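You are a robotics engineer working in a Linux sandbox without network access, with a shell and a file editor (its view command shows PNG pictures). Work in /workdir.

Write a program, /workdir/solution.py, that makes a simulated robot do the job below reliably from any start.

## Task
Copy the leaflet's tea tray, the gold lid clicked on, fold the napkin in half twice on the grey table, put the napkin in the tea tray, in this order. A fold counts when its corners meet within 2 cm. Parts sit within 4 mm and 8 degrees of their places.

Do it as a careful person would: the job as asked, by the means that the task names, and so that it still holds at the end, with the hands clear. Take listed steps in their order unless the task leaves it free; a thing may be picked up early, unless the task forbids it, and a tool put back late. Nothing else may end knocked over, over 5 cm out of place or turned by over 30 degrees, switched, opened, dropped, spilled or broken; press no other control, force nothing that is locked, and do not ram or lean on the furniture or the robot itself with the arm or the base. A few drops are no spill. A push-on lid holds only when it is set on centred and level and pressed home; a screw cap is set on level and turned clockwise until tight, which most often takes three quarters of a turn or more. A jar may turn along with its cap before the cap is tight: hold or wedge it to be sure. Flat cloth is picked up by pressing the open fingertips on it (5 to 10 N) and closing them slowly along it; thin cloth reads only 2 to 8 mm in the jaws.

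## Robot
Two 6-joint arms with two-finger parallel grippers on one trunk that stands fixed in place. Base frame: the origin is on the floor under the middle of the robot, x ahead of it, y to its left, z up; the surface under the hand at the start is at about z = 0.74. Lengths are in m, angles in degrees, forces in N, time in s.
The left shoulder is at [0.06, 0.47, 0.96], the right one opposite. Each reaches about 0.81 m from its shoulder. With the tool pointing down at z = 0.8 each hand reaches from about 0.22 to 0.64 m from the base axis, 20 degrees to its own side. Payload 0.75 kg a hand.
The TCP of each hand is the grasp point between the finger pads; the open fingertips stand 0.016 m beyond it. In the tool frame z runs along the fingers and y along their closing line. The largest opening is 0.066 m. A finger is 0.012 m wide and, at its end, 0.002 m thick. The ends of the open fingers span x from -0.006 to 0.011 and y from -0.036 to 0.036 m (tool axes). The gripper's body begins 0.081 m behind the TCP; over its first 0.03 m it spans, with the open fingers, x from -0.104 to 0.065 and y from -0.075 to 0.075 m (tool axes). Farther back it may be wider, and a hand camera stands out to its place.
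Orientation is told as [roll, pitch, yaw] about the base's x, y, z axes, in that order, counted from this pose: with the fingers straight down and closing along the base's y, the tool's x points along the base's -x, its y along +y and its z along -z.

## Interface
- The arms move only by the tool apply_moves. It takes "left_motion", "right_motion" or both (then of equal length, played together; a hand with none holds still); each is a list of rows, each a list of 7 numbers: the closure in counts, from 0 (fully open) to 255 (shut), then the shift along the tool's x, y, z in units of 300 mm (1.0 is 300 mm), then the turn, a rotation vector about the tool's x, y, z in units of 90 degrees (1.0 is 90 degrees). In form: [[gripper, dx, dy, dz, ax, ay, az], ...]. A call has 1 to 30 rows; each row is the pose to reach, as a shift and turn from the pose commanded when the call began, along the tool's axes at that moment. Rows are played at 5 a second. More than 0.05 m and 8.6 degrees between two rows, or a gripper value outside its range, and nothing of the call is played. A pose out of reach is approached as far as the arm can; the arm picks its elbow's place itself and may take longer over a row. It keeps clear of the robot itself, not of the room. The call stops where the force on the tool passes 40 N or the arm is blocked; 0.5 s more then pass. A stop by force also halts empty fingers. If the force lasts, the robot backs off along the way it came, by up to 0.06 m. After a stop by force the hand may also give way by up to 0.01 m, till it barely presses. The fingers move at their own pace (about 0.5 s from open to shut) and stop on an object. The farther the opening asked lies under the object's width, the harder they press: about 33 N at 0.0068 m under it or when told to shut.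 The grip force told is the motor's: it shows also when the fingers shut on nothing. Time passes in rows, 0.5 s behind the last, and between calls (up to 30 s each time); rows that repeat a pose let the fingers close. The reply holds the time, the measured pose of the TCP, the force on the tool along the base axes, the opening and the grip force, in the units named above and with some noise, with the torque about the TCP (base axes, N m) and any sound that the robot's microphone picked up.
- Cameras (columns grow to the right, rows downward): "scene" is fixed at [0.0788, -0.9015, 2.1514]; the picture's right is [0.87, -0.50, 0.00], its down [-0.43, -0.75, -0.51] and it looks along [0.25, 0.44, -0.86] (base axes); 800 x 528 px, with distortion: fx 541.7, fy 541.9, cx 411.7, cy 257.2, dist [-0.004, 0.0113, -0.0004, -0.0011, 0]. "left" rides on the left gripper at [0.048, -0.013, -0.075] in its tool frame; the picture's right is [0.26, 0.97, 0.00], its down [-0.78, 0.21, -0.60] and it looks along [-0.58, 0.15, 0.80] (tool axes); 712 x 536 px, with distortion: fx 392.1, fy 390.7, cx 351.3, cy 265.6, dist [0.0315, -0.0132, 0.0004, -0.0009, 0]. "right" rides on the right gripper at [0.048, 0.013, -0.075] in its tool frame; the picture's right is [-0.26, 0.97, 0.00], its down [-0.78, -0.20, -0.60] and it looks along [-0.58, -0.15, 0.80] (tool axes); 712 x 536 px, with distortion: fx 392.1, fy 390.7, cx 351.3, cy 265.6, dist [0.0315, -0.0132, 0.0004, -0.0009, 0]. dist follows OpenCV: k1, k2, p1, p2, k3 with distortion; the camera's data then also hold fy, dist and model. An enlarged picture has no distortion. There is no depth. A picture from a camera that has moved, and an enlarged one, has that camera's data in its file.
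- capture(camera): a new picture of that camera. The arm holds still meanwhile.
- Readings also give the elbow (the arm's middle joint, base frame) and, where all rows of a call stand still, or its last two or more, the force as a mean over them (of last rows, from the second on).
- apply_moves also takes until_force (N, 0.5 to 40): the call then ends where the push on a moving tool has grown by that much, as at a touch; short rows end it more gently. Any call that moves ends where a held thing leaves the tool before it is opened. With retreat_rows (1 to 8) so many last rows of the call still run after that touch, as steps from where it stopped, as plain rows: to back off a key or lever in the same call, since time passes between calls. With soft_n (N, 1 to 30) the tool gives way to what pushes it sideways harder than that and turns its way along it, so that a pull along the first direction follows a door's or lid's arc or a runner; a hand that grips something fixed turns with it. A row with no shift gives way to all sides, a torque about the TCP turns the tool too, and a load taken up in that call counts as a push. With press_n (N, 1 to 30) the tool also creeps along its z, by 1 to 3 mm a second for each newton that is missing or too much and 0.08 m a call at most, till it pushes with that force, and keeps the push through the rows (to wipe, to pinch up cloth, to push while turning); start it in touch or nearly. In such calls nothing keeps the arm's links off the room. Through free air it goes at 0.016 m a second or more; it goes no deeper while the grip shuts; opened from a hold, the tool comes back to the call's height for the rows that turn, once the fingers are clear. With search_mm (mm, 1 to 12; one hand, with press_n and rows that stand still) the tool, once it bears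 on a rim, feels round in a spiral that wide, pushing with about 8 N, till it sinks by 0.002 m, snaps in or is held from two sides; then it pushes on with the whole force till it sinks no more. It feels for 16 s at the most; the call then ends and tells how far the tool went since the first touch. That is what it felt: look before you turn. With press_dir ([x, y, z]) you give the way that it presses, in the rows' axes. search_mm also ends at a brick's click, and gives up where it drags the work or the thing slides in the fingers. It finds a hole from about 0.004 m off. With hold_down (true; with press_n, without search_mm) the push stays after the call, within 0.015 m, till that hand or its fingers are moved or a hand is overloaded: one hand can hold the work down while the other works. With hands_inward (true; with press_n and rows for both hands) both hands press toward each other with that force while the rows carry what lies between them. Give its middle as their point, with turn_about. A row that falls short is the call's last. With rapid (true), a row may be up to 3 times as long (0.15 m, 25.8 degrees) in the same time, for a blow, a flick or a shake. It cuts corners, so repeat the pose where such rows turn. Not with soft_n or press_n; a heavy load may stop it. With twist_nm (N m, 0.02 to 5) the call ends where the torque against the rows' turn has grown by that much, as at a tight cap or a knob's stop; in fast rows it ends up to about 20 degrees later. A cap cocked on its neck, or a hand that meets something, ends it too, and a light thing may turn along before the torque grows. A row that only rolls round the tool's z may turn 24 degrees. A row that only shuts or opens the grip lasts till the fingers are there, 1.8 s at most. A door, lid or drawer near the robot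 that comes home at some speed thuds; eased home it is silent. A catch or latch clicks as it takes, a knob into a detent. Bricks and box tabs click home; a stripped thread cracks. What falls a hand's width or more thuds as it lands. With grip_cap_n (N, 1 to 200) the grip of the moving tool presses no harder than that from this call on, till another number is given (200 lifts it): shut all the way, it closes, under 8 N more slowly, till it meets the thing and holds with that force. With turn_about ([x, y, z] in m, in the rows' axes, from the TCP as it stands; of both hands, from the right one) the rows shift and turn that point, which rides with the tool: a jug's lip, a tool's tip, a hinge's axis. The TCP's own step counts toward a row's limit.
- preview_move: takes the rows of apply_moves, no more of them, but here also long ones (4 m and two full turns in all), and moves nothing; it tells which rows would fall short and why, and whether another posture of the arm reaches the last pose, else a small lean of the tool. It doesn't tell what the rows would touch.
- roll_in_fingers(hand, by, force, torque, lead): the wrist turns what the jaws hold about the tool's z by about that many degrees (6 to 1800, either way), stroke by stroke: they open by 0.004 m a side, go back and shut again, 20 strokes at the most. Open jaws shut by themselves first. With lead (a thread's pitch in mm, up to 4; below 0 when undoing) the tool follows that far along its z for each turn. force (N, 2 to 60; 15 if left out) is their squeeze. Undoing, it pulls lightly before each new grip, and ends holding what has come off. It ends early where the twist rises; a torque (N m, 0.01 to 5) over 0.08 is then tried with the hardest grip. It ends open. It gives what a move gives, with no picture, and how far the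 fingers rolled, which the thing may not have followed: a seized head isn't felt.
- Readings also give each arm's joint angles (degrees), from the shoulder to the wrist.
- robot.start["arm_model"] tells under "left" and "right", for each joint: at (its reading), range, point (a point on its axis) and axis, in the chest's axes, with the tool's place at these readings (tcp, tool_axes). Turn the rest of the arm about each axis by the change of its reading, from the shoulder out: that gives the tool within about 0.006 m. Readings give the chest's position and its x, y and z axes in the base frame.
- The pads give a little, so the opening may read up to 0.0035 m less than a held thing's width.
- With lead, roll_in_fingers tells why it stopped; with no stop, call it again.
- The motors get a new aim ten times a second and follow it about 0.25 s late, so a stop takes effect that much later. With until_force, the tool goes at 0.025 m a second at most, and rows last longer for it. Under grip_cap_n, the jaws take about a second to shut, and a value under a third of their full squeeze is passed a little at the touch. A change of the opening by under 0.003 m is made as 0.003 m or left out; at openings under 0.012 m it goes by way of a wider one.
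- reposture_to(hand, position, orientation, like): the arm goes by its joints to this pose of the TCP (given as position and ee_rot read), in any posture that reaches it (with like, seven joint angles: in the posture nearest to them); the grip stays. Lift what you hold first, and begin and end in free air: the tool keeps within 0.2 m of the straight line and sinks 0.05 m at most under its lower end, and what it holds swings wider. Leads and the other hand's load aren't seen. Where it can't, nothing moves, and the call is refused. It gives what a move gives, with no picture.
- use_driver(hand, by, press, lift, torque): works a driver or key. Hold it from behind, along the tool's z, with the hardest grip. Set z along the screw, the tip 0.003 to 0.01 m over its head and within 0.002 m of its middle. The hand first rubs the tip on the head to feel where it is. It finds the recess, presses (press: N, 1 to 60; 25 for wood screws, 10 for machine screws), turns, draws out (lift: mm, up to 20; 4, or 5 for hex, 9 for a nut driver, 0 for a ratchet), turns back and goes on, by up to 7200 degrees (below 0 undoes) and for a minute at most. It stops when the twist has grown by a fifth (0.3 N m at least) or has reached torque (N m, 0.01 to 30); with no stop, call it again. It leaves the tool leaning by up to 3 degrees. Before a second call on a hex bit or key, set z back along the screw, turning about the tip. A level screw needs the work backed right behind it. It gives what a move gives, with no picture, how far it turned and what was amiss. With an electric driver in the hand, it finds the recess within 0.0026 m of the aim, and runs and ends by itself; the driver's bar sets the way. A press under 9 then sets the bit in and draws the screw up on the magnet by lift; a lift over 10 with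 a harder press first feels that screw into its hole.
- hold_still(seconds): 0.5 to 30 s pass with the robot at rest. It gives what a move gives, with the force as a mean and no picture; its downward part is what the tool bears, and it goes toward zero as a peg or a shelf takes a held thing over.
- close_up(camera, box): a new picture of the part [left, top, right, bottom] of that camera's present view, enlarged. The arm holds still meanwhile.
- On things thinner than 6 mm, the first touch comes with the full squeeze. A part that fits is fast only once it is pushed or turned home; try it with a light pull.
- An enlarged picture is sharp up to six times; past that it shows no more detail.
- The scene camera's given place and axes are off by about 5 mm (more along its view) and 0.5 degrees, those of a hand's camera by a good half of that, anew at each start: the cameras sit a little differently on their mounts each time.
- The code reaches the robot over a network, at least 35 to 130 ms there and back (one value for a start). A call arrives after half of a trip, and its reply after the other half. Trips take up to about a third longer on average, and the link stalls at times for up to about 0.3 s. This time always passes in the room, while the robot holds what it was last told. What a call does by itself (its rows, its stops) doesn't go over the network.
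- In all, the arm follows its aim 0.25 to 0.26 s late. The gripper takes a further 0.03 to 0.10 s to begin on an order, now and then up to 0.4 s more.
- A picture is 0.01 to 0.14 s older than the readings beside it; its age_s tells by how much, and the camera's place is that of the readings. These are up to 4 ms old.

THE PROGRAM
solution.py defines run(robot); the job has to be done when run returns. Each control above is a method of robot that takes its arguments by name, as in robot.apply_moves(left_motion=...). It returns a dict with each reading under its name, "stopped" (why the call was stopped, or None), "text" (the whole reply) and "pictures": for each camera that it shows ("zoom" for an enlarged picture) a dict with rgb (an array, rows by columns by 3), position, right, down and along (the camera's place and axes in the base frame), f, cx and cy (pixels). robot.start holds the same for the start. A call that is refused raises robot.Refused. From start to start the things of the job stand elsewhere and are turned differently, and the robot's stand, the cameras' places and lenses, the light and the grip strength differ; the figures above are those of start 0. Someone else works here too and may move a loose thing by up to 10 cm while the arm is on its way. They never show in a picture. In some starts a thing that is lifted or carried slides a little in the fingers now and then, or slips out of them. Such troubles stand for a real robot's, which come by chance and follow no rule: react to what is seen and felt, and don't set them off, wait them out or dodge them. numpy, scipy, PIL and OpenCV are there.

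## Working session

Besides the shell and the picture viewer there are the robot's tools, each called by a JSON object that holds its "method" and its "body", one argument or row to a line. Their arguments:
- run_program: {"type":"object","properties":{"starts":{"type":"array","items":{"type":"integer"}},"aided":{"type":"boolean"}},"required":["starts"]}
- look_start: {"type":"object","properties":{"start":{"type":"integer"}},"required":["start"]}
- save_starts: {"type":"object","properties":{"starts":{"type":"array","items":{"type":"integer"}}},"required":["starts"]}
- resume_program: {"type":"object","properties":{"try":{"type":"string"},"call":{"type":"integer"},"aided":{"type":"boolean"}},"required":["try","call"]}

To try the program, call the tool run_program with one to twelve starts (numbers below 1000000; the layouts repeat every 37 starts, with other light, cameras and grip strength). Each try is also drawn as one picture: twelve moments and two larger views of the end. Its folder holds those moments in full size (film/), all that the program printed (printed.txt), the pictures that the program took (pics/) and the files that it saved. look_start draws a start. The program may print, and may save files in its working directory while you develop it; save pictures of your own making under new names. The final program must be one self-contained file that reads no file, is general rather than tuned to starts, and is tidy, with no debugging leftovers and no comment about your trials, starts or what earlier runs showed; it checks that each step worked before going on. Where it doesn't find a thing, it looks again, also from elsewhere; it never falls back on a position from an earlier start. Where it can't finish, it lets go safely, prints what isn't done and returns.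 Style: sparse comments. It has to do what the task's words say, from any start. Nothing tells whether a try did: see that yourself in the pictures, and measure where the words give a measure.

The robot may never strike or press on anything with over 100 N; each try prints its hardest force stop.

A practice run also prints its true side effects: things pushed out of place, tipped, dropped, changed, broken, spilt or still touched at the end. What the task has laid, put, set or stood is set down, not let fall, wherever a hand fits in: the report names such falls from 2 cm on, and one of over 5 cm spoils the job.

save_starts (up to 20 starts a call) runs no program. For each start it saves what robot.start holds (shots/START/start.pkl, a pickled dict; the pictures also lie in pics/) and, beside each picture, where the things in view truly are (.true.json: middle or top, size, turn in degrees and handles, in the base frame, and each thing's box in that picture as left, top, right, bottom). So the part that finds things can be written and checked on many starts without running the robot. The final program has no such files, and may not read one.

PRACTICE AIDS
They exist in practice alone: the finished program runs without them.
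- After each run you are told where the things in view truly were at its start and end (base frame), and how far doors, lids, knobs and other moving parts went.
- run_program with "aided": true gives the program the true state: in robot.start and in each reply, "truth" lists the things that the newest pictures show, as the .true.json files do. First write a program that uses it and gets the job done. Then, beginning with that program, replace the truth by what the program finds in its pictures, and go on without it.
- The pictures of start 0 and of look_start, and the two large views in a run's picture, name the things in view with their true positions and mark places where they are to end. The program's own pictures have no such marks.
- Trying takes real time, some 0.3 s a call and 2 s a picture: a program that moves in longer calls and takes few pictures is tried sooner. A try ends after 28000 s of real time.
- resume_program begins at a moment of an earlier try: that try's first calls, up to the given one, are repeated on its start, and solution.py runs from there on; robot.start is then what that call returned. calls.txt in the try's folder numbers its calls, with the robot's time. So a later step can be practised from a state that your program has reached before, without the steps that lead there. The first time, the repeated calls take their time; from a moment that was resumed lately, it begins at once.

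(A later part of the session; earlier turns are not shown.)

```bash
cd /workdir; ls; ls src dev; cat src/a_kin.py; cat src/c_arm.py
```

```text
dev
pics
runs
shots
solution.py
src
start0
dev:
base0.py
cl.py
cloth0.py
data.py
e1.py
e10.py
e11.py
e12.py
e13.py
e14.py
e15.py
e2.pkl
e2.py
e20.py
e21.py
e22.py
e23.py
e3.py
e4.pkl
e4.py
e5.py
e6.pkl
e6.py
e7.py
e8.py
e9.pkl
e9.py
fg.py
fg2.py
fg3.py
fit0.pkl
fit0.py
fr.py
fr2.py
fr3.py
g.sh
kin.py
lab.py
leaf.py
m.jpg
m1.jpg
m1.py
m2.jpg
m2.py
m3.jpg
m3.py
m4.py
mk.sh
mock.py
mont.py
n001.jpg
n002.jpg
n003.jpg
n004.jpg
n005.jpg
n006.jpg
n007.jpg
n008.jpg
n009.jpg
n010.jpg
n011.jpg
n012.jpg
n013.jpg
n014.jpg
n015.jpg
n016.jpg
n017.jpg
n018.jpg
n019.jpg
n020.jpg
n021.jpg
n022.jpg
n023.jpg
n024.jpg
n025.jpg
n026.jpg
n027.jpg
n028.jpg
n029.jpg
n030.jpg
n031.jpg
n032.jpg
n033.jpg
n034.jpg
n035.jpg
n036.jpg
n037.jpg
n038.jpg
n039.jpg
n040.jpg
n041.jpg
n042.jpg
n043.jpg
n044.jpg
n045.jpg
n046.jpg
n047.jpg
n048.jpg
n049.jpg
n050.jpg
n051.jpg
n052.jpg
n053.jpg
n054.jpg
n055.jpg
n056.jpg
n057.jpg
old
ov0.jpg
ov1.jpg
ov2.jpg
ov3.jpg
ov4.jpg
ov5.jpg
ov6.jpg
overview.py
overview.txt
pk.py
prof.py
pt.py
q.py
rec.py
stats.py
t_a2.py
t_b2.py
t_c2.py
t_cl.py
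t_ctl.py
t_data.py
t_e.py
t_fold.py
t_m.py
t_m1.py
t_mid.py
t_n.py
t_p.py
t_pinch.py
t_q.py
t_r.py
t_s.py
t_t.py
t_tray.py
t_u.py
t_v.py
t_w.py
t_x.py
t_y.py
t_z.py
tx.py
util.py
v0.py
zs.py

src:
a_kin.py
b_see.py
c_arm.py
d_job.py
e_cloth.py
import cv2
import numpy as np
from scipy.optimize import least_squares
from scipy.spatial.transform import Rotation

UP = np.array([0.0, 0.0, 1.0])
DOWN_AXES = np.diag([-1.0, 1.0, -1.0])
SHOULDER = {"left": np.array([0.06, 0.47, 0.96]), "right": np.array([0.06, -0.47, 0.96])}
UPPER_ARM, FOREARM, HAND = np.array([0.0595, 0.0, 0.3]), 0.3, 0.2
JOINT_LOW = np.radians([-170, -100, 14, -170, 8, -170])
JOINT_HIGH = np.radians([170, 68, 172, 170, 122, 170])
REACH, FULL_OPENING = 0.598, 0.066
BIAS_SPREAD = 0.03
STIFFNESS = np.array([216.0, 216, 216, 72, 72, 72])
PINCH = np.array([0.0035, 0.0, 0.015])


class Trouble(Exception):
    """A step did not work."""


def norm(v):
    return np.linalg.norm(v, axis=-1)


def unit(v):
    return v / (norm(v)[..., None] + 1e-12)


def at(xy, z):
    return np.array([xy[0], xy[1], z])


def cross(a, b):
    return a[..., 0] * b[..., 1] - a[..., 1] * b[..., 0]


def compose(outer, inner):
    return outer[0] + outer[1] @ inner[0], outer[1] @ inner[1]


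def relative(frame, pose):
    return frame[1].T @ (pose[0] - frame[0]), frame[1].T @ pose[1]


def swing(a, b):
    """The shortest turn that takes direction a to b."""
    normal = np.cross(a, b)
    return turn(unit(normal if norm(normal) > 1e-9 else np.array([1.0, 0, 0])) * np.arctan2(norm(normal), a @ b))


def axes_about(axis):
    return swing(UP, axis)


def turn(vector):
    return cv2.Rodrigues(np.asarray(vector, float))[0]


def turn_vector(matrix):
    return Rotation.from_matrix(matrix).as_rotvec()


def about_y(a):
    return turn([0, a, 0])


def about_z(a):
    return turn([0, 0, a])


def hand_axes(heading, lean=0.0, spin=0.0):
    """Tool axes with the fingers leaning from straight down toward the heading (degrees)."""
    a, b, c = np.radians([heading, lean, spin])
    return about_z(a) @ about_y(-b) @ about_z(c) @ DOWN_AXES


def forward(side, q):
    upper = about_z(q[0]) @ about_y(q[1])
    fore = upper @ about_y(q[2])
    axes = fore @ about_z(q[3]) @ about_y(q[4]) @ about_z(q[5])
    return SHOULDER[side] + upper @ UPPER_ARM + FOREARM * fore[:, 2] + HAND * axes[:, 2], axes


def joint_axes(side, q):
    """A point on each joint's axis, and the axes."""
    frames = [about_z(q[0])]
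    for about, angle in zip((about_y, about_y, about_z, about_y, about_z), q[1:]):
        frames.append(frames[-1] @ about(angle))
    elbow = SHOULDER[side] + frames[1] @ UPPER_ARM
    wrist = elbow + FOREARM * frames[2][:, 2]
    return np.array([SHOULDER[side]] * 2 + [elbow] * 2 + [wrist] * 2), np.array([f[:, i] for f, i in zip(frames, (2, 1, 1, 2, 1, 2))])


def inverse(side, place, axes):
    wrist = place - HAND * axes[:, 2] - SHOULDER[side]
    span, upper, crook = norm(wrist), norm(UPPER_ARM), np.arctan2(UPPER_ARM[0], UPPER_ARM[2])
    rise = np.arccos(np.clip((upper ** 2 + span ** 2 - FOREARM ** 2) / (2 * upper * span), -1, 1))
    bend = np.arccos(np.clip((span ** 2 - upper ** 2 - FOREARM ** 2) / (2 * upper * FOREARM), -1, 1))
    q = [np.arctan2(wrist[1], wrist[0]), np.arctan2(norm(wrist[:2]), wrist[2]) - rise - crook, bend + crook]
    m = (about_z(q[0]) @ about_y(q[1] + q[2])).T @ axes
    return np.array(q + [np.arctan2(m[1, 2], m[0, 2]), np.arccos(np.clip(m[2, 2], -1, 1)), np.arctan2(m[2, 1], -m[2, 0])])


def joint_slack(q):
    """How far each joint's aim lies from the joint under gravity, and the half width of its friction band."""
    upper, fore, hand = np.sin([q[1] + 0.196, q[1] + q[2], q[1] + q[2] + q[4]])
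    shoulder = 0.92 * upper + 0.6 * fore + 0.14 * hand
    sag = [0, -shoulder, -0.6 * fore - 0.1 * hand, 0, -0.4 * hand, 0]
    band = [0.26, 0.1 + 0.57 * abs(shoulder), 0.52, 0.2, 0.2, 0.35]
    return np.radians(sag), np.radians(band)


def hand_points(opening):
    """Points on the outside of the fingers, the camera and the gripper's body, in the tool frame."""
    points = []
    for s in (0, 0.006, 0.012, 0.02, 0.03, 0.04, 0.052, 0.065, 0.08):
        for x in np.linspace(-0.0012 - 0.36 * s, 0.0086 + 0.205 * s, 3):
            points += [(x, side * (opening / 2 + y), 0.015 - s) for side in (1, -1) for y in (0.1 * s, 0.0023 + 0.42 * s)]
    points += [(x, y, -0.07) for x in (0.035, 0.05, 0.065) for y in (-0.03, -0.01, 0.01, 0.03)]
    points += [(x, y, -0.081) for x in np.linspace(-0.104, 0.03, 7) for y in np.linspace(-0.075, 0.075, 7)]
    points += [(0.065, y, z) for y in np.linspace(-0.06, 0.06, 5) for z in (-0.081, -0.11, -0.14)]
    return np.array(points)


def body_points(kind):
    a, z = (g.ravel() for g in np.meshgrid(np.linspace(0, 2 * np.pi, 12, endpoint=False), np.linspace(0, kind.height, 4)))
    return np.c_[kind.radius * np.cos(a), kind.radius * np.sin(a), z]


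class Arm:
    """One arm, moved in calibrated coordinates, with its joints' sag and friction fed forward."""

    STILL = np.radians([0.025, 0.025, 0.035, 0.08, 0.08, 0.25])

    def __init__(self, robot, readings, side):
        self.robot, self.readings, self.side = robot, readings, side
        self.shoulder, self.outward = SHOULDER[side], 1 if side == "left" else -1
        s = self.outward
        sight = np.array([[0.256 * s, 0.967, 0], [-0.7755, 0.205 * s, -0.597], [-0.577, 0.153 * s, 0.802]]).T
        self.camera = np.array([0.048, -0.013 * s, -0.075]), turn(turn_vector(sight))
        self.bias = np.zeros(6)
        self.greys, self.grey = [], np.array([145.0, 150.0, 150.0])
        self.grip, self.held = 0.0, None
        self.aim, self.synced = None, False
        self.guess_aim()
        camera, share = View(robot.start["pictures"][side], self).fit_camera()
        if share > 0.6:
            self.camera = camera
        self.first = View(robot.start["pictures"][side], self)
        self.room = cv2.distanceTransform(self.first.clear.astype(np.uint8), cv2.DIST_L2, 3)

    def read(self, name):
        return self.readings[f"{self.side}_{name}"]

    def joints(self):
        axes = Rotation.from_euler("xyz", self.read("ee_rot"), degrees=True).as_matrix() @ DOWN_AXES
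        return inverse(self.side, np.array(self.read("position")), axes)

    def pose(self):
        return forward(self.side, self.joints() + self.bias)

    def bearing(self, place):
        return np.degrees(np.arctan2(place[1] - self.shoulder[1], place[0] - self.shoulder[0]))

    def span(self, place, axes):
        return norm(place - HAND * axes[:, 2] - self.shoulder)

    def reaches(self, place, axes, margin=0.0):
        if self.span(place, axes) > REACH - margin:
            return False
        q = inverse(self.side, place, axes)
        return bool(np.all(q > JOINT_LOW + 8 * margin) and np.all(q < JOINT_HIGH - 8 * margin))

    def drawn_in(self, place, axes):
        """The pose, pulled toward the shoulder if it is out of reach."""
        inward = at(unit((self.shoulder - place + HAND * axes[:, 2])[:2]), 0)
        for _ in range(300):
            if self.span(place, axes) < REACH - 0.001 and inverse(self.side, place, axes)[1] < JOINT_HIGH[1]:
                break
            place = place + 0.001 * inward
        return place, axes

    def tilted(self, tips, axes, toward, margin=0.004):
        """The fingertips' pose, tilted toward a direction as little as the reach needs."""
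        pivot = np.cross(UP, at(toward, 0))
        turned = (turn(pivot * np.radians(angle)) @ axes for angle in sorted(range(-60, 61), key=abs))
        return tips, next((t for t in turned if self.reaches(tips - t @ PINCH, t, margin)), axes)

    def margins(self, pose, points):
        """How far the points would show from the picture's border and the open fingers, at their own distance."""
        eye, axes = compose(pose, self.camera)
        local = (points - eye) @ axes
        spots = local[:, :2] / np.maximum(local[:, 2:], 0.01) * self.first.f + self.first.centre
        columns, rows = np.clip(spots, 0, np.array(self.room.shape[::-1]) - 1).astype(int).T
        return self.room[rows, columns] * norm(local) / self.first.f

    def note(self, reply):
        if "out of reach" in reply["text"]:
            reply["stopped"] = reply["stopped"] or "a pose was out of reach"
        self.readings.update(reply)
        return reply

    def look(self):
        view = View(self.robot.capture(camera=self.side)["pictures"][self.side], self)
        view.note_grey()
        return view

    def guess_aim(self):
        q = self.joints()
        self.aim, self.synced = q + joint_slack(q)[0], False

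    def resync(self):
        """Makes the commanded pose known again; only in free air."""
        if self.synced:
            return
        self.guess_aim()
        place, axes = forward(self.side, self.aim)
        angles = Rotation.from_matrix(axes @ DOWN_AXES).as_euler("xyz", degrees=True)
        try:
            self.note(self.robot.reposture_to(hand=self.side, position=place.tolist(), orientation=angles.tolist(),
                                              like=self.read("joint angles")))
            self.synced = True
        except self.robot.Refused:
            pass

    def line(self, stops, step=0.036, start=None):
        """Poses along straight lines through the stops, one a row, slowing down at each stop."""
        place, axes = start or self.pose()
        poses = []
        for i, (goal, goal_axes) in enumerate(stops):
            rotation = turn_vector(goal_axes @ axes.T)
            count = int(np.ceil(max(norm(goal - place) / step, np.degrees(norm(rotation)) / 6.5) + 1e-6))
            shares = np.arange(1, count + 1) / count
            if norm(goal - place) / count > (0.004 if i == len(stops) - 1 else 0.016):
                shares = np.r_[0.35 / count, shares[:-1], 1 - 0.4 / count, 1 - 0.1 / count, 1]
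            poses += [self.drawn_in(place + s * (goal - place), turn(s * rotation) @ axes) for s in shares]
            place, axes = goal, goal_axes
        return poses

    def aims_for(self, poses, trim=False):
        q = self.joints()
        sag, band = joint_slack(q)
        lead = self.aim - q - sag
        excess = (lead - np.clip(lead, -band, band)) * trim
        aims, anchor, lead = [], q, np.zeros(6)
        for place, axes in poses:
            goal = inverse(self.side, place, axes) - self.bias
            moving = abs(goal - anchor) > self.STILL
            lead = np.where(moving, np.sign(goal - anchor), lead)
            anchor = np.where(moving, goal, anchor)
            sag, band = joint_slack(goal)
            aims.append(goal + sag + band * lead + excess * (excess * lead > 0))
        return aims

    def row_for(self, aim):
        shift, axes = relative(forward(self.side, self.aim), forward(self.side, aim))
        return [self.grip, *(shift / 0.3).tolist(), *(turn_vector(axes) / (np.pi / 2)).tolist()]

    def move(self, *stops, step=0.036, **options):
        return play({self: self.aims_for(self.line(stops, step))}, **options)

    def settle(self, place, axes, within=0.0007, tries=4):
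        for _ in range(tries):
            if norm(self.pose()[0] - place) < within and norm(turn_vector(axes @ self.pose()[1].T)) < 0.012:
                break
            play({self: self.aims_for(self.line([(place, axes)], 0.012), trim=True)})

    def pressing_aim(self, force):
        """The aim at which the fingertips press straight down from where they are, driven by the shoulder alone."""
        q = self.joints()
        points, pivots = joint_axes(self.side, q + self.bias)
        sag, band = joint_slack(q)
        return q + sag - force * np.cross(pivots, self.tips() - points)[:, 2] / STIFFNESS + band * [0, 1, 0, 0, 0, 0]

    def tips(self):
        place, axes = self.pose()
        return place + axes @ PINCH

    def relax(self):
        """Stops pressing on whatever the hand touches."""
        q = self.joints()
        return play({self: [q + joint_slack(q)[0]]})

    def open_to(self, opening):
        self.grip = float(np.clip(255 * (1 - opening / FULL_OPENING), 0, 255))

    def set_opening(self, opening, **options):
        self.open_to(opening)
        return play({self: [self.aim]}, **options)

    def feel(self, rows, **options):
        """Plays rows under force control, after which the commanded pose is no longer known."""
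        reply = self.note(self.robot.apply_moves(**{f"{self.side}_motion": rows}, **options))
        self.guess_aim()
        return reply


def play(plans, **options):
    """Plays joint aims, a row each, for one arm or both."""
    arms = list(plans)
    steps = [np.array([arm.aim for arm in arms])]
    for i in range(max(len(aims) for aims in plans.values())):
        last, aims = steps[-1], np.array([plans[arm][min(i, len(plans[arm]) - 1)] for arm in arms])
        for count in range(1 + int(abs(aims - last).max() / 0.3), 99):
            between = np.linspace(last, aims, count + 1)
            changes = [relative(forward(arm.side, a[k]), forward(arm.side, b[k])) for k, arm in enumerate(arms) for a, b in zip(between, between[1:])]
            if all(norm(shift) < 0.047 and norm(turn_vector(axes)) < 0.14 for shift, axes in changes):
                break
        steps += list(between[1:])
    for begin in range(1, len(steps), 30):
        reply = send({arm: [aims[i] for aims in steps[begin:begin + 30]] for i, arm in enumerate(arms)}, **options)
        if reply["stopped"]:
            break
    return reply


def send(plans, openings=None, **options):
    """One call with the joint aims as they are, and with an opening for each row if these are given."""
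    rows = {f"{arm.side}_motion": [] for arm in plans}
    for arm, aims in plans.items():
        for i, aim in enumerate(aims):
            if openings is not None:
                arm.open_to(openings[i])
            rows[f"{arm.side}_motion"].append(arm.row_for(aim))
    reply = arm.note(arm.robot.apply_moves(**rows, **options))
    for arm, aims in plans.items():
        arm.aim = aims[-1]
        if reply["stopped"]:
            arm.guess_aim()
    return reply


def glide(stops, step):
    """Takes the fingertips of one hand, or of both in step, through stops: {arm: (fingertips, axes)}."""
    now = {arm: (arm.tips(), arm.pose()[1]) for arm in stops[0]}
    poses = {arm: [] for arm in now}
    for stop in stops:
        turns = {arm: turn_vector(stop[arm][1] @ now[arm][1].T) for arm in now}
        count = 1 + int(max(max(norm(stop[arm][0] - now[arm][0]) / step, np.degrees(norm(turns[arm])) / 4) for arm in now))
        shares = np.arange(1, count + 1) / count
        if stop is stops[-1]:
            shares = np.r_[shares[:-1], 1 - 0.4 / count, 1 - 0.1 / count, 1]
        for arm, (tips, axes) in now.items():
            for share in shares:
                turned = turn(share * turns[arm]) @ axes
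                poses[arm].append(arm.drawn_in(tips + share * (stop[arm][0] - tips) - turned @ PINCH, turned))
        now = stop
    return play({arm: arm.aims_for(poses[arm]) for arm in poses})


def press(forces):
    """Presses the fingertips straight down where they touch."""
    aims = {arm: arm.pressing_aim(force) for arm, force in forces.items()}
    return play({arm: [*np.linspace(arm.aim, aim, 4)[1:], aim] for arm, aim in aims.items()})
```

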